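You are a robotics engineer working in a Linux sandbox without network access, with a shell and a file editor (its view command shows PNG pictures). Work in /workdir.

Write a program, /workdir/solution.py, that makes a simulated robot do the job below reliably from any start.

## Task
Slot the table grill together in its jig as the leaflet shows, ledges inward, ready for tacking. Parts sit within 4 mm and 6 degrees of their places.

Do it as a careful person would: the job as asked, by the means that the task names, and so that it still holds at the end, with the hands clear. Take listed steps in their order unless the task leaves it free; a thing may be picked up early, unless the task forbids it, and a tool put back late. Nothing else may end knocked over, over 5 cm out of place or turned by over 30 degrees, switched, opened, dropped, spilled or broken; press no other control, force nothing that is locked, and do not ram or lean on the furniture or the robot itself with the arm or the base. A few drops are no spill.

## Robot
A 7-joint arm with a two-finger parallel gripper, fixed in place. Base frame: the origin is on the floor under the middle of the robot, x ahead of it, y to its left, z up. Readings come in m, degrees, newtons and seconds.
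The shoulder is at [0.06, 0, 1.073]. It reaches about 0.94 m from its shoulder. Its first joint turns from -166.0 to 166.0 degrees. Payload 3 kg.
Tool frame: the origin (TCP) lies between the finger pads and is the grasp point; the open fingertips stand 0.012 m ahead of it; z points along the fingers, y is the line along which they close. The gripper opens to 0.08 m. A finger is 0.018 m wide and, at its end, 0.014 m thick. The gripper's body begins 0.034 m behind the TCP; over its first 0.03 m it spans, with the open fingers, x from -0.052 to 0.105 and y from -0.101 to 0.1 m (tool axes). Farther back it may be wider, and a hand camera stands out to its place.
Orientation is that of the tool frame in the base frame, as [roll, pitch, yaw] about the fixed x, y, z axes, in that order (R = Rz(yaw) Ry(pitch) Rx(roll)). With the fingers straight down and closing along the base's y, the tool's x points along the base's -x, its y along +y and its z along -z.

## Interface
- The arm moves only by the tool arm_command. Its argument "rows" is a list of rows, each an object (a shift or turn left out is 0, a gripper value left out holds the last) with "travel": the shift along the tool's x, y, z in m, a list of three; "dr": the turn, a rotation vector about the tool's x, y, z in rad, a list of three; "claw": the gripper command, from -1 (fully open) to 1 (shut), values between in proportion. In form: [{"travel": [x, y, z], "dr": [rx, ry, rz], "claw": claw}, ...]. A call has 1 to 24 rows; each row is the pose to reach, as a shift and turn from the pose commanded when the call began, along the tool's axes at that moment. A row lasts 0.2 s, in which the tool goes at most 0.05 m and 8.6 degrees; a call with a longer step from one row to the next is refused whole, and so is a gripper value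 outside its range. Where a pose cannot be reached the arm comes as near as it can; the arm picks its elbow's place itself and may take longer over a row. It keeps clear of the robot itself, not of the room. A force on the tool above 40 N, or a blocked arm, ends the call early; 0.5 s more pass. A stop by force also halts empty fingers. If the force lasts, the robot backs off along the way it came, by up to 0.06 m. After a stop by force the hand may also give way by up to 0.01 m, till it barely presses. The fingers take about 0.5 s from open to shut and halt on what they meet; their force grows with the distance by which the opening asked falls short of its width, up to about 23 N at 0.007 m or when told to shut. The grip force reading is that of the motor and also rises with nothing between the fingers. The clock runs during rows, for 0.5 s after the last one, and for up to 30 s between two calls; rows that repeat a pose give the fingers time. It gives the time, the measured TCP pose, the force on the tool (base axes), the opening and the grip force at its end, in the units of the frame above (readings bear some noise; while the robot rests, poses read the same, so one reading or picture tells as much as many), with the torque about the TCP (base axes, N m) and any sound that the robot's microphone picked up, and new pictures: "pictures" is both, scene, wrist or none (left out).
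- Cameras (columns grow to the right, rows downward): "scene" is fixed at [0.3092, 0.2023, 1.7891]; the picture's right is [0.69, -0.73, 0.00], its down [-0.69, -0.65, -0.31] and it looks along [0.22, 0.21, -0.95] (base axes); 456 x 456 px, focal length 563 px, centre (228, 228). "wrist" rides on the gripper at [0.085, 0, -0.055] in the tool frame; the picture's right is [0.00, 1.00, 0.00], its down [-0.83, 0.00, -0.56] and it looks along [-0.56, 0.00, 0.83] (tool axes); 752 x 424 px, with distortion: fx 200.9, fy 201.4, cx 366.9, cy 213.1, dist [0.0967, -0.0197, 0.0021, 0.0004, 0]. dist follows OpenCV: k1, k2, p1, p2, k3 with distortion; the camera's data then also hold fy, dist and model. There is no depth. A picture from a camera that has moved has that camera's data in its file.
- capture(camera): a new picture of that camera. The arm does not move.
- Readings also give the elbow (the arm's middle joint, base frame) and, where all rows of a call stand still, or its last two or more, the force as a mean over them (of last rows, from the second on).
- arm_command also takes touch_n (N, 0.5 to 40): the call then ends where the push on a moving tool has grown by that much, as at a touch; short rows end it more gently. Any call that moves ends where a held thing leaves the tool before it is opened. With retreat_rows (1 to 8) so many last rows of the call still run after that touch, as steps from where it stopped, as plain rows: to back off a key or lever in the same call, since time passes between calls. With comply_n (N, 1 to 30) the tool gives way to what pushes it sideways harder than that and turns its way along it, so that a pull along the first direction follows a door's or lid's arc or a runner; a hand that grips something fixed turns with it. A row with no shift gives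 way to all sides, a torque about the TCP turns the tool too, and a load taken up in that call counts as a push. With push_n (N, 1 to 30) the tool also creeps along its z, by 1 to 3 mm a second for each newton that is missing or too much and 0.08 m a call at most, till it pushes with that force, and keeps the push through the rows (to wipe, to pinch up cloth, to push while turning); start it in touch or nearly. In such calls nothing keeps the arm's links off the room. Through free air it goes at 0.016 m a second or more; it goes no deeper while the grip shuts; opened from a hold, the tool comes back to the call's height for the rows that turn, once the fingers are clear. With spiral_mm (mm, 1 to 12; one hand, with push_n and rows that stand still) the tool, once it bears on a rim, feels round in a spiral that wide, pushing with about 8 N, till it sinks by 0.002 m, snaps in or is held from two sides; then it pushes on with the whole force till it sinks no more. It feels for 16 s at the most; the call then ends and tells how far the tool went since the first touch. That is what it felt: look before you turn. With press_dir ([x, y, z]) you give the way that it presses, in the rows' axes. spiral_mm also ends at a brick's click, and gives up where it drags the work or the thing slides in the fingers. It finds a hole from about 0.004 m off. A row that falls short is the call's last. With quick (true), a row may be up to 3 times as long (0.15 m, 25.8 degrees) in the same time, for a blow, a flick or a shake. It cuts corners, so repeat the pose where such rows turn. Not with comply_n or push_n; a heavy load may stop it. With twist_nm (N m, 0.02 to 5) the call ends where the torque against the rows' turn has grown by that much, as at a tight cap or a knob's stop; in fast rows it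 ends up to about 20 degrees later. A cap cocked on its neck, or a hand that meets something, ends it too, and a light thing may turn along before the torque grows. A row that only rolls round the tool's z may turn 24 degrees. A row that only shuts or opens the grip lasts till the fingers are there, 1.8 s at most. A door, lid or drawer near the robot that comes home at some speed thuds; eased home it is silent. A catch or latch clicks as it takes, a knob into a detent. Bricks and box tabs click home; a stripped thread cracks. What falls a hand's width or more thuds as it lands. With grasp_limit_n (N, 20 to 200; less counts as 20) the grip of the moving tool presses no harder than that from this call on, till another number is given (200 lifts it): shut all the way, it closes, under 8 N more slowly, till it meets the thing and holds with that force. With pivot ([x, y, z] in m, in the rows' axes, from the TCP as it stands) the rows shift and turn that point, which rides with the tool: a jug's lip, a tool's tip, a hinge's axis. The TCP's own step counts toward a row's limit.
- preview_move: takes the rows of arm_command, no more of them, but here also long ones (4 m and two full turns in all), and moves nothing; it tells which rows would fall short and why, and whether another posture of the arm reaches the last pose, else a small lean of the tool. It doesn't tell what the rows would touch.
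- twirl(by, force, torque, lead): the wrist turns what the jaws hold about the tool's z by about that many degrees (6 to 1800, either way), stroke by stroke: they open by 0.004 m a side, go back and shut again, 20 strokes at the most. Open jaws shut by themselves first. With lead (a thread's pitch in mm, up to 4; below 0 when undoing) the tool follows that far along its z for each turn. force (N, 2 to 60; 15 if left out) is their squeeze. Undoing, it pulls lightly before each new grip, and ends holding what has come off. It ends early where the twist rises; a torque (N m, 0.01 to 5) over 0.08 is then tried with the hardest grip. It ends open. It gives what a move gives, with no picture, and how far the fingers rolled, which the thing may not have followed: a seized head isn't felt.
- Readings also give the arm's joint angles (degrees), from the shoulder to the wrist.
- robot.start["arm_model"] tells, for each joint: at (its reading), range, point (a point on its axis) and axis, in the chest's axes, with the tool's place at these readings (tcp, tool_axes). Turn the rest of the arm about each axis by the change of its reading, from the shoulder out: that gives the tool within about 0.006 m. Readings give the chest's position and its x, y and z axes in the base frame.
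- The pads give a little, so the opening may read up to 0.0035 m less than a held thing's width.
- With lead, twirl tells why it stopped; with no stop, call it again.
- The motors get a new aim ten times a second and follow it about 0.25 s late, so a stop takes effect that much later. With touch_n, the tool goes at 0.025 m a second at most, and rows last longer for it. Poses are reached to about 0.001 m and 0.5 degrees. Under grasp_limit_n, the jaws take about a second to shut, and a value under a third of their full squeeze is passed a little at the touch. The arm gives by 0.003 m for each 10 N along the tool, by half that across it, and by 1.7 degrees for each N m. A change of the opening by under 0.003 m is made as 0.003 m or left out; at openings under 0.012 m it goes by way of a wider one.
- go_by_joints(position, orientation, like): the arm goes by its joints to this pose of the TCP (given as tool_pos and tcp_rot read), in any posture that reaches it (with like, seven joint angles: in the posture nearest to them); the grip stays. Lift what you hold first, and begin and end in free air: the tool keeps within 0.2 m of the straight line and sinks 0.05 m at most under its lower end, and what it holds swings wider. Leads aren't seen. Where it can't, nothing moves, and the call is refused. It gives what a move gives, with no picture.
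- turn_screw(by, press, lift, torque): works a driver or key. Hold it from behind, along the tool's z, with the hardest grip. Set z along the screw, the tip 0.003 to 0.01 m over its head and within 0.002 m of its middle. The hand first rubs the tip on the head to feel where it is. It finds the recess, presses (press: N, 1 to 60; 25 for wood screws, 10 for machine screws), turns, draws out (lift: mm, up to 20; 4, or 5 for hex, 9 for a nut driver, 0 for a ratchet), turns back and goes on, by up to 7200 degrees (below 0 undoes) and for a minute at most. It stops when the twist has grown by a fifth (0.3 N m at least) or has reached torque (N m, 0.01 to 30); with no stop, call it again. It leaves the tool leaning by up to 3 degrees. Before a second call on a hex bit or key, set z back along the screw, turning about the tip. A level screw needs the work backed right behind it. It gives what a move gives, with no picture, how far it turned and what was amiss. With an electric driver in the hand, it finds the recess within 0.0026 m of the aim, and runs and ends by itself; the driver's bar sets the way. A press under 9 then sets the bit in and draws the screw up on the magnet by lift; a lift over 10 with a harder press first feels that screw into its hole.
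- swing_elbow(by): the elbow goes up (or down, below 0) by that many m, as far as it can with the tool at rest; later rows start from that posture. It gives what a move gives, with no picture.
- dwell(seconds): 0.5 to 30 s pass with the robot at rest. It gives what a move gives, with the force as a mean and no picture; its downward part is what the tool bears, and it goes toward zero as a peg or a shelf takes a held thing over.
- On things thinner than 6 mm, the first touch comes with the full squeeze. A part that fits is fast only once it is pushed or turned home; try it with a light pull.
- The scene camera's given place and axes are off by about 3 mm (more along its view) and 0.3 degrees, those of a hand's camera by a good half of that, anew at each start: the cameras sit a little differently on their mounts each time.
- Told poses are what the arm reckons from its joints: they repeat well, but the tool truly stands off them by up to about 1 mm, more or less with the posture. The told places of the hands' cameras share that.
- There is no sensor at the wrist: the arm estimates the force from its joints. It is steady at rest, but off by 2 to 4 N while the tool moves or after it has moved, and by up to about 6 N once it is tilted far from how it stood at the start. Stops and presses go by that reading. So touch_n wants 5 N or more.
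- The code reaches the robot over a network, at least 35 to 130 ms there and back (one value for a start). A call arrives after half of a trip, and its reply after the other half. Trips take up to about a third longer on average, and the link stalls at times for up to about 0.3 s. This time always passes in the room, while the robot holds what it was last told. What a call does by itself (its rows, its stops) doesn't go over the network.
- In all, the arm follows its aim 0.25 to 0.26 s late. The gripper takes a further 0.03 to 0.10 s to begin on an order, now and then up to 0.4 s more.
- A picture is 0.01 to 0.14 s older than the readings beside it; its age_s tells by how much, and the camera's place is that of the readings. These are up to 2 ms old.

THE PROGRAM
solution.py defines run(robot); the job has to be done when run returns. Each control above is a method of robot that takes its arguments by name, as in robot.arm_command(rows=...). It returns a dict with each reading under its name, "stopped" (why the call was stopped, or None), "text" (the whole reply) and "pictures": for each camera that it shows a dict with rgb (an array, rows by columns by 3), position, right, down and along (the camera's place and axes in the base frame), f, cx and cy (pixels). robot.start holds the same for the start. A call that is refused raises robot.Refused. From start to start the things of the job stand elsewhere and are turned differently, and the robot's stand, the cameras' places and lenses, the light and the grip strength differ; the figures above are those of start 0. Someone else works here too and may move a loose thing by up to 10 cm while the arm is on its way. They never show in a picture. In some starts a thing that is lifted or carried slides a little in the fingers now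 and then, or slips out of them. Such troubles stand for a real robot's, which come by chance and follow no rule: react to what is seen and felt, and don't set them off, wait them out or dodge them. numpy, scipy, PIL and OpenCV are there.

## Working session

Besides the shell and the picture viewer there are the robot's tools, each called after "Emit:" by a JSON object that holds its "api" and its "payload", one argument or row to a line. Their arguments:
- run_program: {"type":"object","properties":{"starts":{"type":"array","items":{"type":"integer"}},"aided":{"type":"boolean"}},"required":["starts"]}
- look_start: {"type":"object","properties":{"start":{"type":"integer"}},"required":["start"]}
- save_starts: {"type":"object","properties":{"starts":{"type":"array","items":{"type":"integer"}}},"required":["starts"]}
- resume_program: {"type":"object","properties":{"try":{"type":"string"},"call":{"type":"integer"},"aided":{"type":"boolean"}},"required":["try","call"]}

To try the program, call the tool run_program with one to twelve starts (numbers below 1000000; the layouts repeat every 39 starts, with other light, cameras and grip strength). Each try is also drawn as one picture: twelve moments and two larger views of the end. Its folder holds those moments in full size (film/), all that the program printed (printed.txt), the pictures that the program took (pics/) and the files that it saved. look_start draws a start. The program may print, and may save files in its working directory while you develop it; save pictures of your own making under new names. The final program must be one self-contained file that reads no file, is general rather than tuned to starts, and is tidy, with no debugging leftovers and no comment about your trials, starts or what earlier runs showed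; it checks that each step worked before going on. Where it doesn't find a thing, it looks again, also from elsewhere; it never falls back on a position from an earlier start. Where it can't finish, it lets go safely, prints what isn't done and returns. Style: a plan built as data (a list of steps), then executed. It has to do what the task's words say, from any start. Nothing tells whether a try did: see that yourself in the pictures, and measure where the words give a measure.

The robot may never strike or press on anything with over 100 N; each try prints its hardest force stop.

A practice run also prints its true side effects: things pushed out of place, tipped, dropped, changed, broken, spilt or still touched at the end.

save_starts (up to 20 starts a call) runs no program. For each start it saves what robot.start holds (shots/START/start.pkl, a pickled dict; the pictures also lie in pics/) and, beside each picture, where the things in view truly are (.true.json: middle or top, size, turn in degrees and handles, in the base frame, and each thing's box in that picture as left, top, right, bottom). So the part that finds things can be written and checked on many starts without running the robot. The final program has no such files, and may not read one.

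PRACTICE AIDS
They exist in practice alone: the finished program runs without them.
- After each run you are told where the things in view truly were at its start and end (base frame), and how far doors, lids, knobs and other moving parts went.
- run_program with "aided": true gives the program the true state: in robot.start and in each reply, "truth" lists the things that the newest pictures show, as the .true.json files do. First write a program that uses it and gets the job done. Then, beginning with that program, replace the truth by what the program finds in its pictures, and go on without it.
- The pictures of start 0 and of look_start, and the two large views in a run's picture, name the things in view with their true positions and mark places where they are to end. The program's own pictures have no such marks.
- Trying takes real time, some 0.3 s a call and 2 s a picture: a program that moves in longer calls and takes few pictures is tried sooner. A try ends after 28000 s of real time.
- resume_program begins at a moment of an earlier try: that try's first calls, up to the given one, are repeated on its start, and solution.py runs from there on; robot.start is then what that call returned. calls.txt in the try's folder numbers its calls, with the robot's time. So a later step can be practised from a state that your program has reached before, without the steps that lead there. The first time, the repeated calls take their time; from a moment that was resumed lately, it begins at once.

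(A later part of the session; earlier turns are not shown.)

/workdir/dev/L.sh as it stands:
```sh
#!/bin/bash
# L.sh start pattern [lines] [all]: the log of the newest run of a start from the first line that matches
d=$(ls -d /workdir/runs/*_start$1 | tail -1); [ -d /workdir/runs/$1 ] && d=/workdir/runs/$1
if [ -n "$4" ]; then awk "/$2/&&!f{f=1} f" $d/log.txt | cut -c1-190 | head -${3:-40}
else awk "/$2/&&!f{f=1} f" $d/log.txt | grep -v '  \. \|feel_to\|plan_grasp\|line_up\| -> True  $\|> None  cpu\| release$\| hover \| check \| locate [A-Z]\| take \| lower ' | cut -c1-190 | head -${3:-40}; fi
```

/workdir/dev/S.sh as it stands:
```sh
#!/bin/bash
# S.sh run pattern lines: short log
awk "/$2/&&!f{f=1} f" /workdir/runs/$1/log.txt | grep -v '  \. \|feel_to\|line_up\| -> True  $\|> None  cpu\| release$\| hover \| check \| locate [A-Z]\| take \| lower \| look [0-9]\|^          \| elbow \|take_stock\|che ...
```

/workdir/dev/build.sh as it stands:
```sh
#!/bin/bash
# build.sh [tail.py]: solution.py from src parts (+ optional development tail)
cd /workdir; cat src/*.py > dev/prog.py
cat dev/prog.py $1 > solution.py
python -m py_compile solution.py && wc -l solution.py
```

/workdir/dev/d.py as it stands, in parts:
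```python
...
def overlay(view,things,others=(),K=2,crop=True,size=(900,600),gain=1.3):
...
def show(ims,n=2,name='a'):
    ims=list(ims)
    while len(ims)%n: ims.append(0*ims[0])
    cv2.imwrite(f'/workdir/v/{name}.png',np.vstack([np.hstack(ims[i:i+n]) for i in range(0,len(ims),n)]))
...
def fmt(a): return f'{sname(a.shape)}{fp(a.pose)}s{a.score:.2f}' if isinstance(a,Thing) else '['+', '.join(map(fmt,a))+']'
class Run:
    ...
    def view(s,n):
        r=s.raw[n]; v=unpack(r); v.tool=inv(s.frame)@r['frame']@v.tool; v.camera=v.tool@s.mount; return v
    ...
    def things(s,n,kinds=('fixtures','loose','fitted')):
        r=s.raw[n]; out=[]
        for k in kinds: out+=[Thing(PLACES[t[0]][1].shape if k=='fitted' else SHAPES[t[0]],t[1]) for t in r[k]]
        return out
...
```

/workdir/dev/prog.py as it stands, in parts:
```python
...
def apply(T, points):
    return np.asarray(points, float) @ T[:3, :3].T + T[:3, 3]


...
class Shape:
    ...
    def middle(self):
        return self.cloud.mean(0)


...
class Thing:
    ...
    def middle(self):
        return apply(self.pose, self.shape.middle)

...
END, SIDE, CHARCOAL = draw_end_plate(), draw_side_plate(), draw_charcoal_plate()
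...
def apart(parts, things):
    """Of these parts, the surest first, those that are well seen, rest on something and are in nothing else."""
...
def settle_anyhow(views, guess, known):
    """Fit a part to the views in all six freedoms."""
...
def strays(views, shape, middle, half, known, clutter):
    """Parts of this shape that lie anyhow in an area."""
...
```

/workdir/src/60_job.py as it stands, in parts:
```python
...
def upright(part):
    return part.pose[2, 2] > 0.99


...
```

```bash
cd /workdir; cat src/35_volume.py; cat src/20_views.py
```

```text
VOXEL = 5


def hemisphere(count):
    """Directions spread evenly over the upper half of a sphere."""
    height, turn = (np.arange(count) + 0.5) / count, np.arange(count) * np.pi * (3 - np.sqrt(5))
    return np.c_[np.sqrt(1 - height ** 2) * np.cos(turn), np.sqrt(1 - height ** 2) * np.sin(turn), height]


def attitudes(count, spins):
    """Rotations that point the z axis in so many ways and turn about it by these angles."""
    ups = np.vstack([hemisphere(count // 2), -hemisphere(count // 2)])
    angles = [(heading(up), np.degrees(np.arccos(up[2])), spin) for up in ups for spin in spins]
    return Rotation.from_euler('ZYZ', angles, degrees=True).as_matrix()


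def thinned(points, spacing):
    """Indices of points that keep this far apart."""
    tree, free, kept = cKDTree(points), np.ones(len(points), bool), []
    for index in range(len(points)):
        if free[index]:
            kept.append(index)
            free[tree.query_ball_point(points[index], spacing)] = False
    return kept


WAYS = hemisphere(48)
BARE, RED = len(WAYS), len(WAYS) + 1
PAIRS = np.triu_indices(3)


@cache
def probes(shape):
    """Points of a shape, the way its edge runs at each, the layer to ask where there is none, and weights."""
    lines = [*shape.edge_table[:, :2], *(cylinder[:2] for cylinder in shape.cylinders)]
    lines = sorted((line for line in lines if norm(line[1] - line[0]) > 7), key=lambda line: -norm(line[1] - line[0]))
    marks = np.array([np.r_[a + share * (b - a), unit(b - a)] for a, b in lines
                      for share in np.linspace(0, 1, 2 * int(norm(b - a) / 10) + 3)[1::2]])
    marks = marks[thinned(np.c_[marks[:, :3], 9 * abs(marks[:, 3:])], 7)]
    groups = [(marks[:, :3], -1, 1)]
    if shape not in (PLATE_RACK, ROD_RACK):
        groups.append((shape.cloud[::-1][thinned(shape.cloud[::-1], 12 if shape in (ROD, HANDLE) else 22)], BARE, -0.2))
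    if shape is HANDLE:
        groups.append((lattice([44], span(30, 10), [11])[:, :3], RED, 0.2))
    points = np.vstack([group[0] for group in groups])
    ways = np.vstack([marks[:, 3:], np.zeros((len(points) - len(marks), 3))])
    layers, weights = np.array([(layer, weight / len(group)) for group, layer, weight in groups for _ in group]).T
    return points, ways, layers.astype(int), weights.astype(np.float32)


def best_distinct(things, spacing, most):
    """The best of these things, leaving out each that nearly coincides with a better one."""
    things = sorted(things, key=lambda thing: -thing.score)[:1000]
    if not things:
        return []
    shape = things[0].shape
    marks = [np.r_[apply(thing.pose, shape.middle), (thing.pose[:3, :3] * shape.cloud.std(0) @ thing.pose[:3, :3].T).flat,
                   5 * thing.pose[:3, 2] * (shape is not ROD), 5 * thing.pose[:3, 1] * (shape in (END, HANDLE))]
             for thing in things]
    return [things[index] for index in thinned(np.array(marks), spacing)[:most]]


class Volume:
    """For each cell of a box: how clearly the views show an edge that runs each way, bare wood, or red."""

    def __init__(self, views, low, high, known, clutter):
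        self.views, self.known, self.low = views, known, np.array(low, float)
        cells = np.stack(np.meshgrid(*map(np.arange, low, high, [VOXEL] * 3), indexing='ij'), -1).transpose(2, 0, 1, 3)
        total, weights = np.zeros((8, *cells.shape[:3]), np.float32), 1e-3
        for view in views:
            pixels, inside = view.project(cells.reshape(-1, *cells.shape[2:]))
            signs = [cv2.remap(sign, pixels.astype(np.float32), None, cv2.INTER_LINEAR)
                     for sign in self.signs(view, clutter)]
            *signs, free = np.reshape(signs, (9, *cells.shape[:3]))
            weight = inside.reshape(free.shape) * free * np.minimum(200 / norm(cells - view.eye, axis=3), 1.2) ** 3
            total, weights = total + np.array(signs) * weight.astype(np.float32), weights + weight
        total /= weights + 0.2
        forms = (WAYS[:, PAIRS[0]] * WAYS[:, PAIRS[1]] * np.where(PAIRS[0] == PAIRS[1], 1, 2)).astype(np.float32)
        layers = (*(np.maximum(np.tensordot(form, total[:6], 1), 0) ** 1.5 for form in forms), *total[6:])
        self.cells = np.array([(200 * ndimage.gaussian_filter(layer, 0.6)).astype(np.int16) for layer in layers])

    def signs(self, view, clutter):
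        """Pictures of the edges that nothing known accounts for, of bare wood, of red, and of the clear view."""
        smooth = cv2.GaussianBlur(16 * np.sqrt(view.colour + 8), None, 0.8)
        dx, dy = cv2.Sobel(smooth, -1, 1, 0) / 4, cv2.Sobel(smooth, -1, 0, 1) / 4
        xx, xy, yy = (cv2.GaussianBlur((a * b).sum(2), None, 0.7) for a, b in ((dx, dx), (dx, dy), (dy, dy)))
        change, turn = np.hypot(xx - yy, 2 * xy) ** 0.5, np.arctan2(2 * xy, xx - yy) / 2
        columns, rows = np.indices(turn.shape, np.float32)[::-1]
        beside = [cv2.remap(change, columns + k * np.cos(turn), rows + k * np.sin(turn), cv2.INTER_LINEAR)
                  for k in (1, -1)]
        explained = view.covered([thing for thing in self.known if thing.shape in (ROD, HANDLE)])
        for points in (clutter, *(view.outline(thing, self.known, 2)[0] for thing in self.known)):
            pixels, inside = view.project(points)
            for pixel in np.round(pixels[inside]).astype(int).tolist():
                cv2.circle(explained, pixel, 4 if points is clutter else 2, 1, -1)
        strength = np.clip((change - 4) / 8, 0, 1) * (change >= np.maximum(*beside)) * (1 - explained)
        normal = unit(np.cross(view.rays, np.dstack([-np.sin(turn), np.cos(turn), 0 * turn])))
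        run, normal = (v @ np.float32(view.camera[:3, :3].T) for v in (unit(np.cross(normal, view.rays)), normal))
        density = np.maximum(cv2.GaussianBlur(strength, None, 2.2), 0.14)
        forms = [cv2.GaussianBlur(strength * (run[..., a] * run[..., b] - 2 * normal[..., a] * normal[..., b]), None, 2.2)
                 / density for a, b in zip(*PAIRS)]
        red = np.clip((redness(cv2.blur(view.tint, (3, 3))) - 0.1) / 0.12, 0, 1) * (1 - explained)
        return np.float32([*forms, cv2.erode(view.bare, np.ones((7, 7))), red, 1 - view.covered(())])

    def scan(self, shape, turns, heights):
        """For each rotation the places that the cells speak for most, with the lowest point between these heights."""
        points, ways, layers, weights = probes(shape)
        first, last = (np.array(heights) - self.low[2]).astype(int) // VOXEL
        found = []
        for turn in turns:
            spots = points @ turn.T
            corner = spots.min(0) - (0, 0, first * VOXEL)
            steps = np.round((spots - corner) / VOXEL).astype(int)
            a, b, c = np.minimum(np.roll(self.cells.shape[1:], -1) - steps.max(0), (999, 999, last - first + 1))
            if min(a, b, c) < 1:
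                continue
            which = np.where(layers < 0, abs(ways @ turn.T @ WAYS.T).argmax(1), layers)
            scores = sum(weight * sum(self.cells[k, z:z + c, x:x + a, y:y + b] for k, (x, y, z)
                                      in zip(which[weights == weight], steps[weights == weight]))
                         for weight in np.unique(weights))
            for _ in range(1 if len(turns) > 200 else 4):
                z, x, y = np.unravel_index(scores.argmax(), scores.shape)
                found.append(Thing(shape, placed(self.low - corner + VOXEL * np.array([x, y, z]), turn), scores.max()))
                scores[:, max(x - 3, 0):x + 4, max(y - 3, 0):y + 4] = -999
        return found

    def polish(self, thing, spread):
        """Shift and turn a thing by ever smaller random steps to where the cells speak for it most."""
        points, ways, layers, weights = probes(thing.shape)
        T, random = thing.pose @ pose(thing.shape.middle), np.random.default_rng(0)
        for scale in (1, 0.7, 0.5, 0.3):
            steps = scale * np.minimum(spread, 4) * random.normal(size=(150, 6)) * (np.arange(150) > 0)[:, None]
            turns = Rotation.from_rotvec(np.radians(steps[:, 3:])).as_matrix().transpose(0, 2, 1)
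            x, y, z = ((apply(T, (points - thing.shape.middle) @ turns + steps[:, None, :3]) - self.low) / VOXEL).T
            which = np.where(layers < 0, abs(ways @ T[:3, :3].T @ WAYS.T).argmax(1), layers)[:, None] + 0 * x
            scores = weights @ ndimage.map_coordinates(self.cells, (which, z, x, y), float, order=1)
            T = T @ nudge(steps[scores.argmax()])
        return Thing(thing.shape, T @ pose(-thing.shape.middle), scores.max())

    def guesses(self, shape, turns, heights, spread, flips, most):
        """The few distinct poses of a shape that the cells speak for most."""
        found = best_distinct(self.scan(shape, turns, heights), 15, 30)
        middle = pose(shape.middle)
        found = [self.polish(Thing(shape, thing.pose @ middle @ flip @ inv(middle)), spread)
                 for thing in found for flip in flips]
        return best_distinct(found, 7, most)


ANYHOW = (6, 6, 6, 8, 8, 8)


def settle_anyhow(views, guess, known):
    """Fit a part to the views in all six freedoms."""
    views = nearest_views(views, guess.middle, 6)
    if guess.shape is ROD:
        return trace_rod(views, guess.pose, known)
    near = [-2.5, 0, 2.5]
    guesses = search(views, guess, lattice(*[near] * 6), known, 1, guess.shape.middle)
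    thing = best_fit(views, [guess, *guesses], ANYHOW, known, reaches=(5, 4, 3, 2, 1.5))
    thing.score *= np.clip((solidity(views, thing) - 0.55) / 0.25, 0, 1)
    tilt = np.cross(thing.pose[:3, 1], (0, 0, np.sign(thing.pose[2, 1])))
    if guess.shape in PLATES and norm(tilt) < 0.04:
        thing.pose = pose(thing.middle) @ nudge(np.r_[0, 0, 0, np.degrees(tilt)]) @ pose(-thing.middle) @ thing.pose
    thing.pose = shifted(thing.pose, z=np.clip(-thing.cloud[:, 2].min(), 0, 3))
    return thing


def slit_shows(views, handle, others):
    """How clearly the views show the dark slit of a handle's hook where this pose has it; below 0 if they do not."""
    mouth = [((0, y, 0), (0, 0, -1)) for y in span(12, 3)]
    sides = [((0, 15 * side, z), (0, side, 0)) for side in (1, -1) for z in (5, 8, 11)]
    points, normals = np.array(mouth + sides, float).transpose(1, 0, 2)
    across, total = span(6, 0.75), 0
    for view in views:
        spots = apply(handle.pose, points + normals)
        facing = np.sum(unit(view.eye - spots) * (normals @ handle.pose[:3, :3].T), 1)
        pixels, inside = view.project(apply(handle.pose, points[:, None] + np.outer(across, (1, 0, 0))))
        seen = inside.all(1) & (facing > 0.3)
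        for blocker in (handle, view.fingers, *others):
            seen &= ~hidden(spots, view.eye, blocker.mesh)
        light = cv2.remap(view.colour.mean(2), pixels.astype(np.float32), None, cv2.INTER_LINEAR) + 10
        rims = np.minimum(light[:, across < -2].max(1), light[:, across > 2].max(1))
        total += np.sum(seen * facing * (np.minimum(1 - light[:, abs(across) < 2].min(1) / rims, 0.45) - 0.2))
    return total


def right_way_up(views, handle, others):
    """A handle looks nearly the same when turned over, but for its slit."""
    turned = Thing(HANDLE, handle.pose @ pose((0, 0, 24), roll=180))
    if slit_shows(views, turned, others) > slit_shows(views, handle, others):
        return settle_anyhow(views, turned, others)
    return handle


def strays(views, shape, middle, half, known, clutter):
    """Parts of this shape that lie anyhow in an area."""
    volume = Volume(views, (*np.subtract(middle, half), -2), (*np.add(middle, half), 170), known, clutter)
    if shape is ROD:
        turns, flips = [pose(yaw=heading(way), pitch=-np.degrees(np.arcsin(way[2])))[:3, :3] for way in hemisphere(500)], []
    else:
        turns = attitudes(110, range(0, 360, 20)) if shape is HANDLE else attitudes(260, range(0, 360, 12))[:3900]
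        flips = [pose(roll=180), pose(pitch=180), pose(yaw=180)][:3 if shape is END else 1]
    guesses = volume.guesses(shape, turns, (-2, 118), ANYHOW, [np.eye(4), *flips], 10)
    return [settle_anyhow(views, guess, known) for guess in guesses]


# ---------------------------------------------------------------- pictures

MOUNT = pose((85, 0, -55.3), pitch=-34.21) @ pose(yaw=90)
CLEAR_ROWS = 398


def camera_axes(picture):
    return Rotation.from_matrix(np.array([picture[k] for k in ('right', 'down', 'along')]).T).as_matrix()


def hidden(points, eye, mesh):
    """Which points lie behind a face of the mesh."""
    rays, corners = points - eye, mesh - eye
    walls = np.cross(corners, np.roll(corners, -1, 1))
    volume = np.sum(walls[:, 0] * corners[:, 2], 1)
    a, b, c = (rays @ (walls[:, k] * np.sign(volume)[:, None]).T for k in range(3))
    nearer = (a + b + c) * (1 - 0.6 / norm(rays, axis=1))[:, None] > abs(volume) + 1e-9
    return ((a >= 0) & (b >= 0) & (c >= 0) & nearer).any(1)


class View:
    """A picture with its camera's pose, and the fingers that stand in it."""

    def __init__(self, picture, camera, tool=None, gap=80):
        self.rgb, self.camera, self.tool, self.gap = picture['rgb'], camera, tool, gap
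        self.focal = np.array([picture['f'], picture.get('fy', picture['f'])])
        self.centre = np.array([picture['cx'], picture['cy']])
        self.distortion = np.array(picture.get('dist', np.zeros(5)), float)

    @property
    def eye(self):
        return self.camera[:3, 3]

    @cached_property
    def colour(self):
        return self.rgb.astype(np.float32)

    @cached_property
    def rays(self):
        """The direction of each pixel, in the camera's axes."""
        matrix = np.array([[self.focal[0], 0, self.centre[0]], [0, self.focal[1], self.centre[1]], [0, 0, 1]])
        pixels = np.indices(self.rgb.shape[:2], np.float32)[::-1].reshape(2, -1).T
        flat = cv2.undistortPoints(pixels[:, None], matrix, self.distortion).reshape(*self.rgb.shape[:2], 2)
        return np.insert(flat, 2, 1, 2)

    @cached_property
    def tint(self):
        """Each pixel's colour as a multiple of that of the bench's wood."""
        pixels, inside = self.project(lattice(range(-240, 130, 6), range(-360, 340, 6))[:, :3])
        red, green, blue = samples = self.colour[tuple(np.round(pixels[inside]).astype(int).T[::-1])].T
        wooden = (red > 1.2 * blue) & (green > 0.7 * red) & (green > 1.08 * blue) & (red > 35)
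        wooden &= blue < 1.15 * red * np.percentile((blue / (red + 1))[wooden] if wooden.any() else 1, 30)
        return self.colour / np.median(samples.T[wooden] if wooden.any() else [(90, 70, 50)], 0).astype(np.float32)

    @cached_property
    def bare(self):
        """The pixels that show the bench's wood."""
        red, green, blue = cv2.GaussianBlur(self.tint, None, 0.7).transpose(2, 0, 1) + 0.05
        return ((blue < 1.2 * red) & (green > 0.92 * red)).astype(np.uint8)

    @cached_property
    def fingers(self):
        return Thing(draw_fingers(self.gap), self.tool)

    def project(self, points):
        """Pixels of points, and whether they are in the picture."""
        local = apply(inv(self.camera), points)
        depth = np.maximum(local[..., 2], 0.1)
        x, y = local[..., 0] / depth, local[..., 1] / depth
        k1, k2, p1, p2 = self.distortion[:4]
        r2 = np.minimum(x * x + y * y, 4)
        gain = 1 + k1 * r2 + k2 * r2 * r2
        bent = np.stack([x * gain + 2 * p1 * x * y + p2 * (r2 + 2 * x * x),
                         y * gain + 2 * p2 * x * y + p1 * (r2 + 2 * y * y)], -1)
        pixels = np.clip(bent * self.focal + self.centre, -4000, 4000)
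        inside = (depth > 10) & (r2 < 3) & (pixels > 5).all(-1)
        return pixels, inside & (pixels < (self.rgb.shape[1] - 6, CLEAR_ROWS)).all(-1)

    def ground(self, rows, columns, height):
        """Where the rays of pixels meet a level plane."""
        rays = self.rays[rows, columns] @ self.camera[:3, :3].T
        return self.eye + rays * ((height - self.eye[2]) / np.minimum(rays[:, 2:], -1e-3))

    def covered(self, things):
        """The pixels that the fingers or these things fill."""
        mask = np.zeros(self.rgb.shape[:2], np.uint8)
        for thing in (self.fingers, *things):
            corners, inside = self.project(thing.mesh)
            for face in np.round(corners[inside.any(1)]).astype(np.int32):
                cv2.fillConvexPoly(mask, face, 1)
        return cv2.dilate(mask, np.ones((5, 5)))

    def outline(self, thing, others=(), spacing=4):
        """Points and directions along the edges of a thing that this view shows."""
        lines = apply(thing.pose, thing.shape.lines(apply(inv(thing.pose), self.eye)))
        length = norm(np.diff(self.project(lines)[0], axis=1)[:, 0], axis=1)
        counts = np.where(length > 1.2, np.clip(np.round(length / spacing), 1, 80), 0).astype(int)
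        lines = np.repeat(lines, counts, 0)
        along = np.concatenate([(np.arange(n) + 0.5) / max(n, 1) for n in counts])[:, None]
        points = lines[:, 0] + along * (lines[:, 1] - lines[:, 0])
        seen = self.project(points)[1]
        for blocker in (thing, self.fingers, *others):
            seen[seen] = ~hidden(points[seen], self.eye, blocker.mesh)
        return points[seen], unit(lines[seen, 1] - lines[seen, 0])

    def match(self, points, directions, reach):
        """For edge points: the way to the picture's edge, its weight, and the pixels per mm moved."""
        pixels = self.project(points)[0]
        along = unit(self.project(points + 0.1 * directions)[0] - pixels)
        across = along[:, ::-1] * (-1, 1)
        slope = np.sum((self.project(points[:, None] + 0.01 * np.eye(3))[0] - pixels[:, None])
                       * across[:, None], -1) / 0.01
        steps = span(np.ceil(reach) + 2, 0.5)
        line = pixels[:, None] + steps[:, None] * across[:, None]
        profile = sum(cv2.remap(self.colour, (line + k * along[:, None]).astype(np.float32), None, cv2.INTER_CUBIC)
                      for k in (-1, 0, 1)) / 3
        change = norm(profile[:, 2:] - profile[:, :-2], axis=2) * 4.6 / np.sqrt(profile.mean((1, 2)) + 10)[:, None]
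        before, here, after = change[:, :-2], change[:, 1:-1], change[:, 2:]
        strength = np.where((here >= before) & (here > after) & (here > 4), here, 0)
        way = steps[2:-2] + 0.25 * (before - after) / np.minimum(before - 2 * here + after, -1e-6) * (strength > 0)
        best = np.argmax(np.minimum(strength, 40) * np.exp(-0.5 * (way / (0.6 * reach)) ** 2), 1)[:, None]
        way, strength = np.take_along_axis(way, best, 1)[:, 0], np.take_along_axis(strength, best, 1)[:, 0]
        weight = np.minimum(strength / 12, 1) * (abs(way) < reach) / (1 + (way / (0.4 * reach)) ** 2)
        return way, weight, slope

    @cached_property
    def edges(self):
        """For eight directions, how clearly an edge runs that way near each pixel."""
        smooth = cv2.GaussianBlur(16 * np.sqrt(self.colour + 8), None, 0.7)
        dx, dy = cv2.Sobel(smooth, -1, 1, 0) / 4, cv2.Sobel(smooth, -1, 0, 1) / 4
        maps = []
        for turn in np.arange(8) * np.pi / 8:
            across = norm(dy * np.cos(turn) - dx * np.sin(turn), axis=2)
            along = norm(dx * np.cos(turn) + dy * np.sin(turn), axis=2)
            clear = np.clip((across - 1.5 * along - 3) / 25, 0, 1).astype(np.float32)
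            maps.append(cv2.GaussianBlur(clear, None, 1.1).astype(np.float16))
        return np.array(maps)


def screw(points, slope, T):
    """Pixels per mm and per degree that the frame T moves, carrying the points."""
    return np.c_[slope @ T[:3, :3], np.radians(np.cross(points - T[:3, 3], slope) @ T[:3, :3])]


def refine(views, thing, spread, others=(), reaches=(4, 3, 2, 1.5)):
    """Fit a thing's edges to the views; spread says how far each of its six freedoms may be off."""
    stiffness = 1 / np.square(spread, dtype=float)
    T, weights = thing.pose, []
    for reach in reaches:
        normal, pull, weights = np.diag(stiffness), -stiffness * offset(thing.pose, T), [np.zeros(10)]
        for view in views:
            points, directions = view.outline(Thing(thing.shape, T), others)
            if len(points):
                way, weight, slope = view.match(points, directions, reach)
                rows = screw(points, slope, T)
                normal, pull = normal + rows.T @ (rows * weight[:, None]), pull + rows.T @ (weight * way)
                weights.append(weight)
        T = T @ nudge(np.linalg.solve(normal, pull))
    return Thing(thing.shape, T, np.concatenate(weights).mean())


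def search(views, thing, steps, others=(), keep=2, pivot=(0, 0, 0)):
    """The few distinct steps about a pivot in the thing that lay its edges best on those of the views."""
    turns = Rotation.from_rotvec(np.radians(steps[:, 3:])).as_matrix().transpose(0, 2, 1)
    frame, total = thing.pose @ pose(pivot), np.zeros(len(steps))
    for view in views:
        points, directions = view.outline(thing, others)
        some = np.random.default_rng(0).permutation(len(points))[:160]
        local = apply(inv(frame), np.stack([points[some], points[some] + 0.1 * directions[some]]))
        for part in np.array_split(np.arange(len(steps)), len(steps) // 1000 + 1):
            pixels, inside = view.project(apply(frame, local[:, None] @ turns[part] + steps[part, None, :3]))
            run = pixels[1] - pixels[0]
            way = np.round(np.arctan2(run[..., 1], run[..., 0]) * 8 / np.pi).astype(int) % 8
            at = np.round(pixels[0]).astype(int) * inside[0, ..., None]
            total[part] += np.sum(view.edges[way, at[..., 1], at[..., 0]] * inside[0], 1, dtype=float)
    grain = np.array([np.diff(np.unique(axis)).max(initial=0) for axis in steps.T])
    best = []
    for _ in range(keep):
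        step = steps[np.argmax(total)]
        best.append(Thing(thing.shape, frame @ nudge(step) @ inv(pose(pivot))))
        total[(abs(steps - step) <= 1.5 * grain).all(1)] = -1
    return best


def search_edge_on(view, thing, steps, pivot):
    """For a held part that shows edge-on: the step that lays its corners best on the marks along it."""
    points, directions = view.outline(thing, spacing=2)
    marks = apply(inv(thing.pose), points[abs(directions @ thing.pose[:3, 1]) > 0.95])
    marks = marks[abs(marks[:, 1]) < 1.6] * (1, 0, 1)
    marks = marks[np.unique(np.round(marks), axis=0, return_index=True)[1]]
    light = cv2.GaussianBlur(np.log(view.colour + 15), None, 0.7)
    change = cv2.GaussianBlur(np.sqrt(norm(cv2.Sobel(light, -1, 0, 1), axis=2)), None, 0.6, sigmaY=1.2) - 0.45
    turns = Rotation.from_rotvec(np.radians(steps[:, 3:])).as_matrix().transpose(0, 2, 1)
    pixels, inside = view.project(apply(thing.pose, (marks - pivot) @ turns + pivot + steps[:, None, :3]))
    at = np.round(pixels).astype(int) * inside[..., None]
    scores = np.sum(change[at[..., 1], at[..., 0]] * inside, 1) / max(len(marks), 2)
    return steps[np.argmax(scores - abs(steps) @ (0.008, 0, 0.001, 0, 0.008, 0))]


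def best_fit(views, guesses, spread, others=(), **options):
    return max((refine(views, guess, spread, others, **options) for guess in guesses), key=lambda t: t.score)


def calibrate(views, jig):
    """The jig's pose and the hand camera's pose on the tool that agree with all views."""
    stiffness = 1 / np.square(np.r_[50, 50, 20, 0.02, 0.02, 10, 3, 3, 3, 0.3, 0.3, 0.3, [0.35] * 3 * len(views)])
    state = np.zeros(len(stiffness))
    for reach in (7, 6, 5, 4, 3, 2, 1.5, 1.5):
        normal, pull, scores = np.diag(stiffness), -stiffness * state, []
        T = jig @ nudge(state[:6])
        for i, view in enumerate(views):
            own = slice(12 + 3 * i, 15 + 3 * i)
            view.camera = shifted(view.tool, *state[own]) @ MOUNT @ nudge(state[6:12])
            points, directions = view.outline(Thing(JIG, T))
            if not len(points):
                raise Trouble('the jig is not in view')
            way, weight, slope = view.match(points, directions, reach)
            rows = np.zeros((len(way), len(state)))
            rows[:, :6], rows[:, 6:12] = screw(points, slope, T), -screw(points, slope, view.camera)
            rows[:, own] = -slope
            normal, pull = normal + rows.T @ (rows * weight[:, None]), pull + rows.T @ (weight * way)
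            scores.append(weight.mean())
        state += np.linalg.solve(normal, pull)
    return Thing(JIG, jig @ nudge(state[:6]), np.median(scores)), MOUNT @ nudge(state[6:12])
```

```bash
cd /workdir; dev/build.sh dev/t_log.py; dev/L.sh 020_start7 'pick SIDE.17' 60 all 2>/dev/null | grep -v 'look\|elbow' | cut -c1-170 | head -48
```

```text
2231 solution.py
 393.2 c158   pick SIDE(17.6 152.8 59.7 | 86.0 35.1 -90.2)s0.74 G(-37.2 -2.8 47.1 | 0.0 -15.0 57.0) o42 w3 a57 c10.2
 404.1 c159       . 18 tool(-46.9 119.0 135.3 | 104.3 33.8 -22.6) F [-0.3, -0.5, 1.0] gap 42.2 0.1N J [60, 23, 2, 121, -75, 35, -28]
 407.3 c160       . 13 tool(-30.7 127.5 83.8 | 104.4 33.8 -22.5) F [-0.9, 0.0, 1.9] gap 42.2 0.0N J [63, 32, 0, 115, -78, 33, -24]
 408.6 c161       . 2 tool(-30.8 127.5 83.9 | 104.5 33.8 -22.5) F [-0.9, 0.0, 1.9] gap 0.0 33.2N J [63, 32, 0, 115, -78, 33, -24]
 409.8 c162       . 2 tool(-30.8 127.5 83.9 | 104.5 33.8 -22.5) F [-0.9, 0.1, 1.9] gap 41.8 0.0N J [63, 32, 0, 115, -78, 33, -24]
 409.8 c162   pick !! Trouble the fingers missed the side plate
 409.8 c162  take !! Trouble the fingers missed the side plate
 409.8 c162 fit !! Trouble the fingers missed the side plate
 409.8 c162 fit SIDE(60.0 0.0 48.0 | 90.0 0.0 0.0)s0.00
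 409.8 c162  take SIDE(17.6 152.8 59.7 | 86.0 35.1 -90.2)s0.74 SIDE(60.0 0.0 48.0 | 90.0 0.0 0.0)s0.00
 409.8 c162   locate SIDE(17.6 152.8 59.7 | 86.0 35.1 -90.2)s0.74
 411.1 c163       . 2 tool(-31.2 127.0 135.1 | 104.5 33.7 -22.4) F [0.6, -1.0, 1.4] gap 41.8 0.1N J [62, 25, 2, 118, -72, 35, -31]
 414.6 c164       . 14 tool(-69.0 159.4 174.0 | 85.9 -0.0 -0.1) F [-0.4, 1.3, 0.9] gap 79.9 0.1N J [43, 20, 21, 116, -10, 43, -59]
 417.5 c166       . 6 tool(40.3 151.7 173.3 | 85.9 -0.0 0.1) F [0.6, -0.4, 1.9] gap 79.9 0.2N J [45, 37, 18, 90, -13, 54, -62]
 418.3 c167   locate -> None  cpu 4
 418.3 c167   plan_push SIDE(18.9 155.9 58.3 | 86.2 34.4 -90.6)s0.74 room 11.72
 418.3 c167   pick SIDE(18.9 155.9 58.3 | 86.2 34.4 -90.6)s0.74 G(-9.2 -2.8 47.1 | 0.0 -15.0 57.0) o42 w3 a57 c10.2
 426.5 c168       . 12 tool(-45.0 144.5 117.8 | 104.1 33.1 -23.5) F [0.1, 0.7, 2.3] gap 41.8 0.0N J [69, 26, -3, 119, -73, 33, -26]
 427.4 c169       . 1 tool(-44.4 144.4 116.1 | 104.1 33.1 -23.4) F [-0.1, 0.4, 2.6] gap 41.8 0.0N J [68, 26, -3, 119, -73, 33, -26]
 430.6 c170       . 13 tool(-28.1 152.1 65.1 | 104.1 33.1 -23.4) F [1.6, -0.5, 2.5] gap 41.8 0.1N J [69, 35, -4, 112, -76, 31, -22]
 431.9 c171       . 2 tool(-28.1 152.2 65.2 | 104.1 33.1 -23.4) F [1.5, -0.4, 2.5] gap 0.0 33.0N J [69, 35, -4, 112, -76, 31, -22]
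 433.1 c172       . 2 tool(-28.1 152.2 65.2 | 104.1 33.1 -23.4) F [1.6, -0.3, 2.5] gap 41.8 0.1N J [69, 35, -4, 112, -76, 31, -22]
 433.1 c172   pick !! Trouble the fingers missed the side plate
 433.1 c172  take !! Trouble the fingers missed the side plate
 433.1 c172 fit !! Trouble the fingers missed the side plate
 433.1 c172 fit SIDE(60.0 0.0 48.0 | 90.0 0.0 0.0)s0.00
 433.1 c172  take SIDE(18.9 155.9 58.3 | 86.2 34.4 -90.6)s0.74 SIDE(60.0 0.0 48.0 | 90.0 0.0 0.0)s0.00
 433.1 c172   locate SIDE(18.9 155.9 58.3 | 86.2 34.4 -90.6)s0.74
 434.3 c173       . 2 tool(-28.2 151.9 135.5 | 104.2 33.0 -23.3) F [0.4, 0.5, 1.0] gap 41.8 0.0N J [67, 26, -1, 116, -69, 34, -31]
 437.5 c174       . 12 tool(-67.8 161.5 172.2 | 86.2 -0.1 0.1) F [0.2, 1.3, -0.5] gap 79.9 0.0N J [46, 21, 18, 116, -9, 43, -61]
 440.5 c176       . 6 tool(41.7 154.3 171.6 | 86.2 -0.0 0.2) F [-0.8, -0.6, 1.8] gap 79.9 0.1N J [47, 37, 16, 89, -12, 54, -63]
 441.3 c177   locate -> None  cpu 4
 441.3 c177   plan_push SIDE(19.1 156.2 58.6 | 86.3 34.4 -90.8)s0.74 room 11.75
 441.3 c177   pick SIDE(19.1 156.2 58.6 | 86.3 34.4 -90.8)s0.74 G(18.8 -2.8 47.1 | 0.0 -15.0 57.0) o42 w3 a57 c10.2
 449.3 c178       . 13 tool(-42.7 167.4 101.8 | 104.2 33.3 -23.8) F [1.2, 1.0, 2.3] gap 41.8 0.1N J [74, 30, -6, 116, -71, 32, -25]
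 450.2 c179       . 1 tool(-42.7 167.4 100.3 | 104.3 33.3 -23.7) F [1.5, 1.5, 1.8] gap 41.8 0.0N J [74, 30, -6, 116, -71, 32, -25]
 453.3 c180       STOP stopped in row 12: touch tool(-30.0 174.3 56.7 | 104.3 33.3 -23.7) F [-1.3, -1.7, 1.2] gap 41.8 []
 453.3 c180   pick !! Trouble the fingers met something on their way down
 453.3 c180  take !! Trouble the fingers met something on their way down
 453.3 c180 fit !! Trouble the fingers met something on their way down
 453.3 c180 fit SIDE(60.0 0.0 48.0 | 90.0 0.0 0.0)s0.00
 453.3 c180  take SIDE(19.1 156.2 58.6 | 86.3 34.4 -90.8)s0.74 SIDE(60.0 0.0 48.0 | 90.0 0.0 0.0)s0.00
 453.3 c180   locate SIDE(19.1 156.2 58.6 | 86.3 34.4 -90.8)s0.74
 454.5 c181       . 2 tool(-29.5 174.5 135.8 | 104.4 33.2 -23.7) F [-0.6, 0.9, 1.4] gap 41.8 0.0N J [72, 27, -4, 115, -67, 35, -31]
 457.6 c182       . 12 tool(-67.0 162.2 172.4 | 86.6 -0.0 0.1) F [-0.3, 0.5, 0.6] gap 79.9 0.1N J [49, 20, 15, 116, -7, 43, -62]
 460.5 c184       . 6 tool(42.5 154.4 171.7 | 86.6 -0.0 0.1) F [-0.8, 0.6, 1.1] gap 79.9 0.1N J [49, 37, 13, 89, -10, 54, -65]
 461.4 c185   locate -> None  cpu 4
 461.4 c185   plan_push SIDE(19.3 156.2 58.9 | 86.3 34.5 -91.2)s0.74 room 11.81
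```

```bash
cd /workdir; ls runs/020_start7 runs/020_start7/film | head -30; grep -n 'look' runs/020_start7/log.txt | sed -n '45,60p' | cut -c1-120; cat > dev/a_.py <<'E'
from d import *
r=Run('020_start7')
ns=[i for i,x in enumerate(r.raw) if 380<x['t']<445]
print(ns)
for n in ns:
    for t in r.raw[n]['truth'] or []:
        if t['name']=='side plate': print(n,apply(inv(r.frame),np.array(t['centre'])*1000),t.get('tilt'),t.get('yaw'))
ims=[]
for n in ns[-4:]:
    th=[t for t in r.things(n,['loose']) if t.shape is SIDE and not upright(t)]
    ims.append(overlay(r.view(n),th,r.things(n),crop=False,size=(752,424)))
show(ims)
E
rm -f v/a.png; cd dev; python a_.py
```

```text
runs/020_start7:
calls.txt
film
film.png
log.txt
pics
printed.txt
solution.py
views.pkl

runs/020_start7/film:
00_0s.png
01_17s.png
02_46s.png
03_65s.png
04_129s.png
05_163s.png
06_202s.png
07_254s.png
08_324s.png
09_411s.png
10_509s.png
11_601s.png
255: 322.2 c136  look 44 tool(29.1 -289.4 190.6 | -0.0 10.0 -0.1) gap 79.9
257: 325.2 c138  look 45 tool(-30.4 -419.8 191.6 | -0.1 10.0 -0.1) gap 79.9
259: 328.2 c140  look 46 tool(-140.8 -329.6 191.6 | -0.1 10.0 -0.1) gap 79.9
261: 331.9 c142  look 47 tool(-150.4 -89.4 191.1 | -0.0 10.0 -0.1) gap 79.9
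263: 335.6 c144  look 48 tool(-149.5 160.7 190.9 | -0.0 10.0 -0.1) gap 79.9
265: 338.9 c146  look 49 tool(-10.0 260.2 190.5 | -0.1 10.0 -0.1) gap 79.9
267: 342.4 c148  look 50 tool(-39.7 60.3 190.7 | -0.1 10.0 -0.1) gap 79.9
269: 345.5 c150  look 51 tool(-40.3 -80.2 190.7 | -0.0 10.0 -0.1) gap 79.9
271: 351.8 c152  look 52 tool(-109.6 59.9 190.9 | 134.8 9.8 0.2) gap 79.9
273: 355.8 c154  look 53 tool(-110.2 -199.5 190.7 | 134.8 9.8 0.2) gap 79.9
296: 390.4 c156    look 54 tool(-68.2 159.1 174.2 | 179.8 -0.3 -0.1) gap 79.9
298: 393.2 c158    look 55 tool(40.8 151.5 174.0 | 179.9 -0.0 0.1) gap 79.9
314: 415.5 c165    look 56 tool(-68.8 159.1 174.1 | 85.9 -0.0 -0.2) gap 79.9
316: 418.3 c167    look 57 tool(40.2 151.4 173.4 | 85.9 0.0 -0.0) gap 79.9
333: 438.4 c175    look 58 tool(-67.3 161.6 171.9 | 86.1 -0.1 0.1) gap 79.9
335: 441.3 c177    look 59 tool(41.7 153.9 171.9 | 86.1 -0.1 0.1) gap 79.9
[54, 55, 56, 57, 58, 59]
54 [-20.37 297.16  38.19] 0 45.0
54 [-14.76 155.74  59.18] 90 131.0
55 [-20.37 297.16  38.19] 0 45.0
55 [-14.76 155.74  59.18] 90 131.0
56 [-20.37 297.16  38.19] 0 45.0
56 [-10.52 174.12  32.18] 90 135.0
57 [-20.37 297.16  38.19] 0 45.0
57 [-10.52 174.12  32.18] 90 135.0
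58 [-20.37 297.16  38.19] 0 45.0
58 [-10.52 174.12  32.18] 90 135.0
59 [-20.37 297.16  38.19] 0 45.0
59 [-10.52 174.12  32.18] 90 135.0
```

View /workdir/v/a.png

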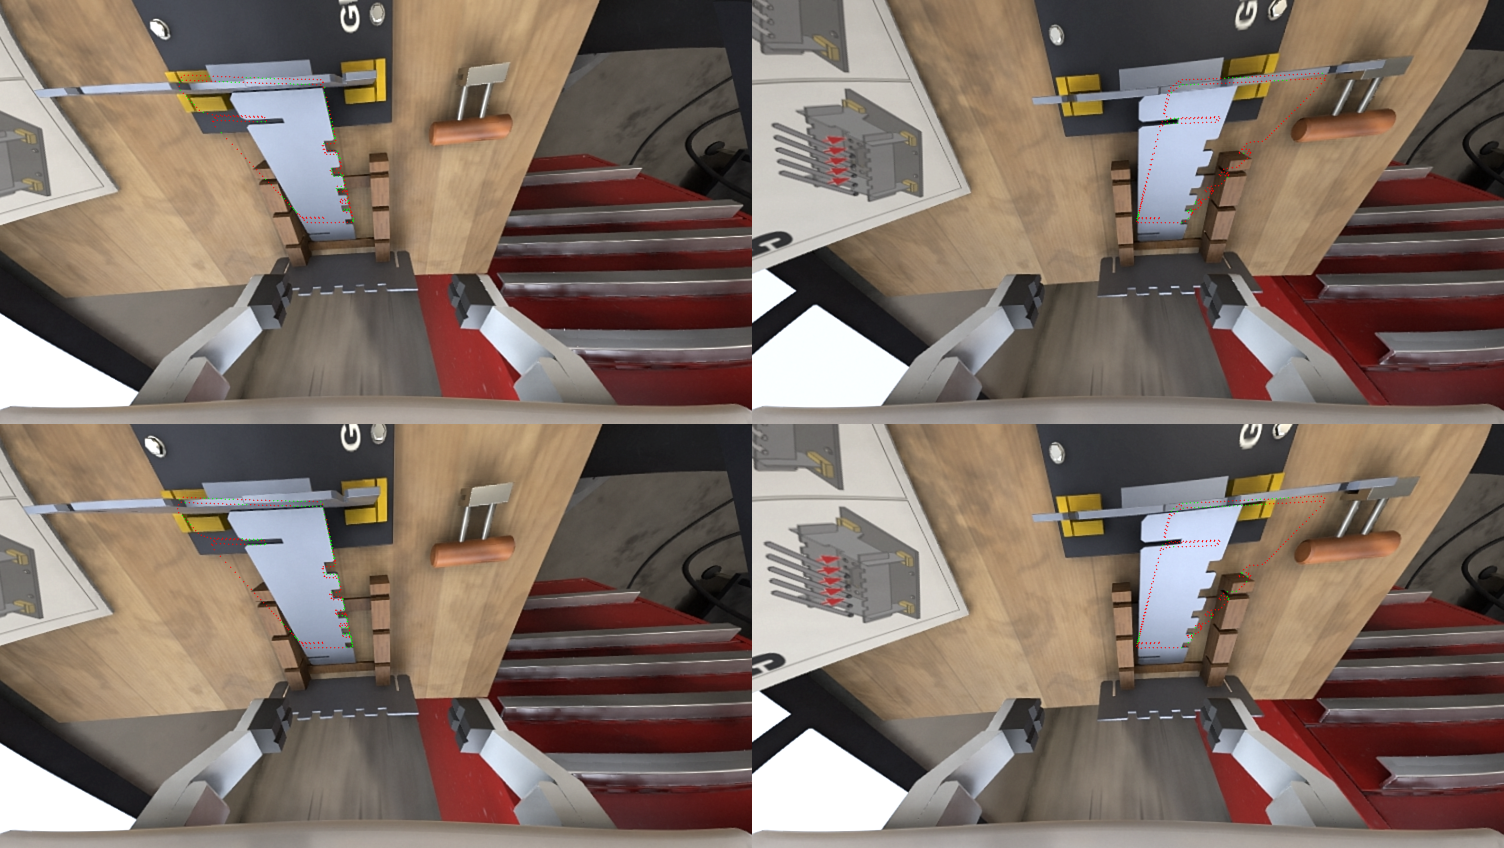

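```bash
cd /workdir; for d in runs/01[3-9]_* runs/020_*; do [ -f $d/log.txt ] || continue; n=$(grep -c ' pick [A-Z]' $d/log.txt); s=$(grep 'fit !! Slipped\|lay_aside !! Slipped' $d/log.txt | grep -v purpose | wc -l); echo -n "$(basename $d):$n/$s "; done; echo; cat > dev/a_.py <<'E'
from d import *
r=Run('020_start7')
for n in (54,56,58):
    views=r.views([n,n+1]); th=r.things(n); part=[t for t in th if t.shape is SIDE and not upright(t)][0]; others=[t for t in th if t is not part]
    t0=time.time(); print(fmt(settle_anyhow(views,part,others)),time.time()-t0)
    t0=time.time(); print(fmt(apart(strays(views,SIDE,part.middle[:2],(150,150),others,r.raw[n]['first_clutter']),others)),time.time()-t0)
E
cd dev; python a_.py
```

```text
013_start0:7/2 014_start1:4/0 014_start2:4/0 014_start3:6/1 015_start1:2/1 015_start2:5/2 015_start4:11/0 015_start5:14/0 016_start4:14/1 016_start5:14/0 017_start10:5/0 017_start11:4/1 017_start12:2/0 017_start13:16/2 017_start6:15/0 017_start7:1/0 017_start8:2/0 017_start9:17/2 018_start10:19/3 018_start11:14/0 018_start22:12/0 018_start24:14/3 018_start28:6/0 018_start7:21/0 018_start8:17/0 019_start22:16/0 019_start24:18/0 019_start28:0/0 019_start35:15/0 019_start36:13/0 019_start37:15/3 019_start38:1/0 019_start7:20/0 020_start0:17/2 020_start1:11/2 020_start14:16/1 020_start2:6/0 020_start28:0/0 020_start3:15/2 020_start38:6/0 020_start7:13/0 
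SIDE(17.6 152.8 59.7 | 86.0 35.1 -90.2)s0.81 1.020115613937378
[SIDE(17.6 152.8 59.7 | -94.0 -35.1 90.2)s0.81, SIDE(17.1 145.1 54.2 | -93.9 -25.8 94.0)s0.39, SIDE(16.9 143.4 10.6 | -93.9 -12.3 91.3)s0.33, SIDE(16.6 138.7 73.6 | -93.9 -27.3 92.3)s0.30] 6.985296010971069
SIDE(18.9 155.9 58.3 | 86.2 34.4 -90.6)s0.21 0.8432371616363525
[SIDE(22.7 174.3 32.6 | -90.0 -18.0 90.0)s0.76, SIDE(23.0 175.0 42.8 | -90.2 -13.9 95.0)s0.37, SIDE(21.9 163.1 29.4 | -90.7 -7.9 96.1)s0.36] 6.302163600921631
SIDE(19.1 156.2 58.6 | 86.3 34.4 -90.8)s0.22 0.8749794960021973
[SIDE(22.8 174.3 32.6 | -90.0 -17.9 89.9)s0.78, SIDE(-0.4 75.5 84.2 | 179.2 10.4 179.1)s0.31, SIDE(20.8 161.4 20.4 | 89.3 11.9 -93.0)s0.28] 8.875373125076294
```

```bash
cd /workdir; head -5 runs/020_start2/calls.txt | cut -c1-200; dev/S.sh 020_start2 'DROP' 14; echo; dev/S.sh 020_start38 'DROP' 14; echo; dev/S.sh 020_start14 'DROP' 16;  dev/S.sh 020_start0 'DROP' 10
```

```text
1 0.1 s capture
2 0.9 s arm_command
3 2.0 s arm_command
4 3.6 s arm_command
5 4.4 s arm_command
 322.2 c138    DROP ['SIDE', 1] (-26.8 250.8 42.3 | 35.2 0.1 0.1)
 376.2 c171   strays SIDE [-28.  241.9] [SIDE(-24.3 252.7 30.1 | -149.5 0.0 -90.0)s0.74, SIDE(-24.2 252.7 30.1 | 30.5 -0.0 90.0)s0.74, SIDE(8.6 196.7 30.1 | -149.5 0.0 90.0)s0.35]
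 376.2 c171   strays ROD [-111.6 -156.1] [ROD(-126.0 -155.5 19.8 | 179.7 0.0 0.0)s1.00, ROD(-126.0 -155.5 19.8 | 179.7 0.0 0.0)s1.00, ROD(-125.8 -155.5 19.9 | -0.4 -0.0 0.0)s1.00]
 376.2 c171 fit SIDE(-60.0 0.0 48.0 | 90.0 0.0 0.0)s0.00
 413.7 c175   plan_push -> [(17.2 233.3 44.0 | -149.6 0.0 180.0), [51.8 30.4  0. ], True]  cpu 8
 413.7 c175   push SIDE(-24.5 252.6 30.2 | -149.6 0.0 -90.0)s0.74 (17.2 233.3 44.0 | -149.6 0.0 180.0) [51.8 30.4  0. ] True
 444.0 c181   push !! TypeError unsupported operand type(s) for -: 'tuple' and 'int'

 384.2 c145    DROP ['SIDE', 1] (-23.9 259.3 42.5 | 28.7 -0.1 0.1)
 440.1 c178   strays SIDE [-26.3 250.7] [SIDE(-25.8 265.1 30.4 | -160.0 0.0 -90.0)s0.72, SIDE(-25.7 265.1 30.4 | 20.0 -0.0 90.0)s0.72, SIDE(-3.5 204.0 30.4 | -160.0 0.0 90.0)s0.33]
 440.1 c178   strays CHARCOAL [  70.2 -202.2] [CHARCOAL(69.2 -218.7 5.9 | 2.0 0.0 179.6)s0.80, CHARCOAL(69.2 -218.7 5.9 | 2.0 0.0 179.6)s0.80, CHARCOAL(68.8 -218.7 1.0 | 2.1 -0.4 -0.5)s0.63]
 440.1 c178 fit SIDE(-60.0 0.0 48.0 | 90.0 0.0 0.0)s0.00
 477.6 c182   plan_push -> [(-7.5 212.3 44.1 | -70.0 0.0 180.0), [-17.1  47.    0. ], True]  cpu 10
 477.6 c182   push SIDE(-25.6 265.3 30.3 | -160.0 -0.0 -90.0)s0.72 (-7.5 212.3 44.1 | -70.0 0.0 180.0) [-17.1  47.    0. ] True
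 501.2 c184       STOP r 7: touch tool(-7.0 212.7 44.1 | 110.0 -0.1 0.4) F [0.3, -0.5, -0.5] gap 0.0 []
 504.1 c185   push !! TypeError unsupported operand type(s) for -: 'tuple' and 'int'

 496.6 c202    DROP ['SIDE', 1] (-19.8 285.2 42.4 | 9.1 0.1 0.1)
 551.3 c238   strays SIDE [-20.9 280.6] [SIDE(-17.8 297.1 6.6 | -0.0 -0.1 -0.1)s0.64, SIDE(-17.8 297.2 71.6 | 179.9 0.1 -179.9)s0.41, SIDE(-76.9 360.0 2.0 | -0.2 -0.4 -70.7)s0.25]
 551.3 c238 fit SIDE(-60.0 0.0 48.0 | 90.0 0.0 0.0)s0.00
 589.5 c242   pick SIDE(-17.3 297.0 6.8 | -0.1 -0.0 0.1)s0.64 G(0.0 0.0 44.0 | 0.0 0.0 0.0) o16 w3 a0 c0.0
 605.8 c248  put SIDE(-60.0 0.0 48.0 | 90.0 0.0 0.0)s0.00 65 
 613.4 c251    read_grip -> None SIDE(0.9 0.0 44.2 | 180.0 0.0 180.0)s0.00 true-seen [-0.2 -0.   0.5] tilt 0 
 613.4 c251   mesh_side_plate (-60.0 0.0 48.0 | 90.0 0.0 0.0)
 621.8 c256   mesh_side_plate -> [ 0.6  1.1 -0.5]  
 624.7 c257        STOP r 11: touch tool(-59.6 1.3 93.2 | 90.2 -0.2 0.1) F [-0.1, 0.3, -4.0] gap 2.9 []
 629.9 c261 fit CHARCOAL(0.0 0.0 53.0 | 90.0 0.0 0.0)s0.00
 637.3 c265   pick CHARCOAL(86.7 -232.8 -0.1 | 112.1 -0.2 -0.1)s0.70 G(0.0 0.0 30.0 | 0.0 0.0 0.0) o22 w4 a0 c0.0
 646.0 c269  put CHARCOAL(0.0 0.0 53.0 | 90.0 0.0 0.0)s0.00 60 
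 651.1 c271    read_grip -> None CHARCOAL(-1.9 0.2 31.3 | 179.9 1.5 -179.8)s0.47 true-seen [-0.3 -0.1 -1.5] tilt 0 
 651.1 c271   dip_charcoal_plate (0.0 0.0 53.0 | 90.0 0.0 0.0)
 661.2 c276   dip_charcoal_plate -> [ 0. -0.  0.]  
 669.7 c282 fit ROD(0.0 -56.0 109.0 | 0.0 0.0 0.0)s0.00
 235.8 c94     DROP ['END', 1] (-19.5 203.4 42.3 | -0.1 0.2 -0.1)
 295.3 c128   strays END [-20.  202.5] [END(-21.0 203.2 6.7 | -0.1 0.2 -0.1)s0.69, END(-21.0 203.0 6.7 | 179.9 -0.2 0.2)s0.60, END(-115.1 323.1 60.5 | -85.3 -55.9 86.1)s0.43]
 295.3 c128 fit END(0.0 80.0 8.0 | 180.0 0.0 0.0)s0.00
 333.2 c132   pick END(-21.0 203.3 6.9 | -0.1 0.1 0.2)s0.73 G(0.0 0.0 84.0 | 180.0 0.0 0.0) o16 w3 a0 c0.1
 345.5 c136  put END(0.0 80.0 8.0 | 180.0 0.0 0.0)s0.00 14 None
 347.1 c137       STOP r 5: the held thing left the tool tool(-21.1 202.0 126.5 | 176.5 0.0 -0.0) F [0.2, -0.5, -0.5] gap 0.0 []
 405.8 c170   strays END [-21.  202.1] [END(-20.2 203.3 6.8 | -0.0 -0.0 -0.1)s0.74, END(-17.2 10.6 6.8 | 0.1 -0.0 -90.0)s0.68, END(-20.2 203.7 6.8 | 180.0 0.0 -0.1)s0.64]
 405.8 c170 fit END(0.0 80.0 8.0 | 180.0 0.0 0.0)s0.00
 443.6 c174   pick END(-20.0 203.6 6.8 | -0.0 -0.0 0.1)s0.75 G(0.0 0.0 84.0 | 180.0 0.0 0.0) o16 w3 a0 c0.1
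 452.6 c177  put END(0.0 80.0 8.0 | 180.0 0.0 0.0)s0.00 14 None
```

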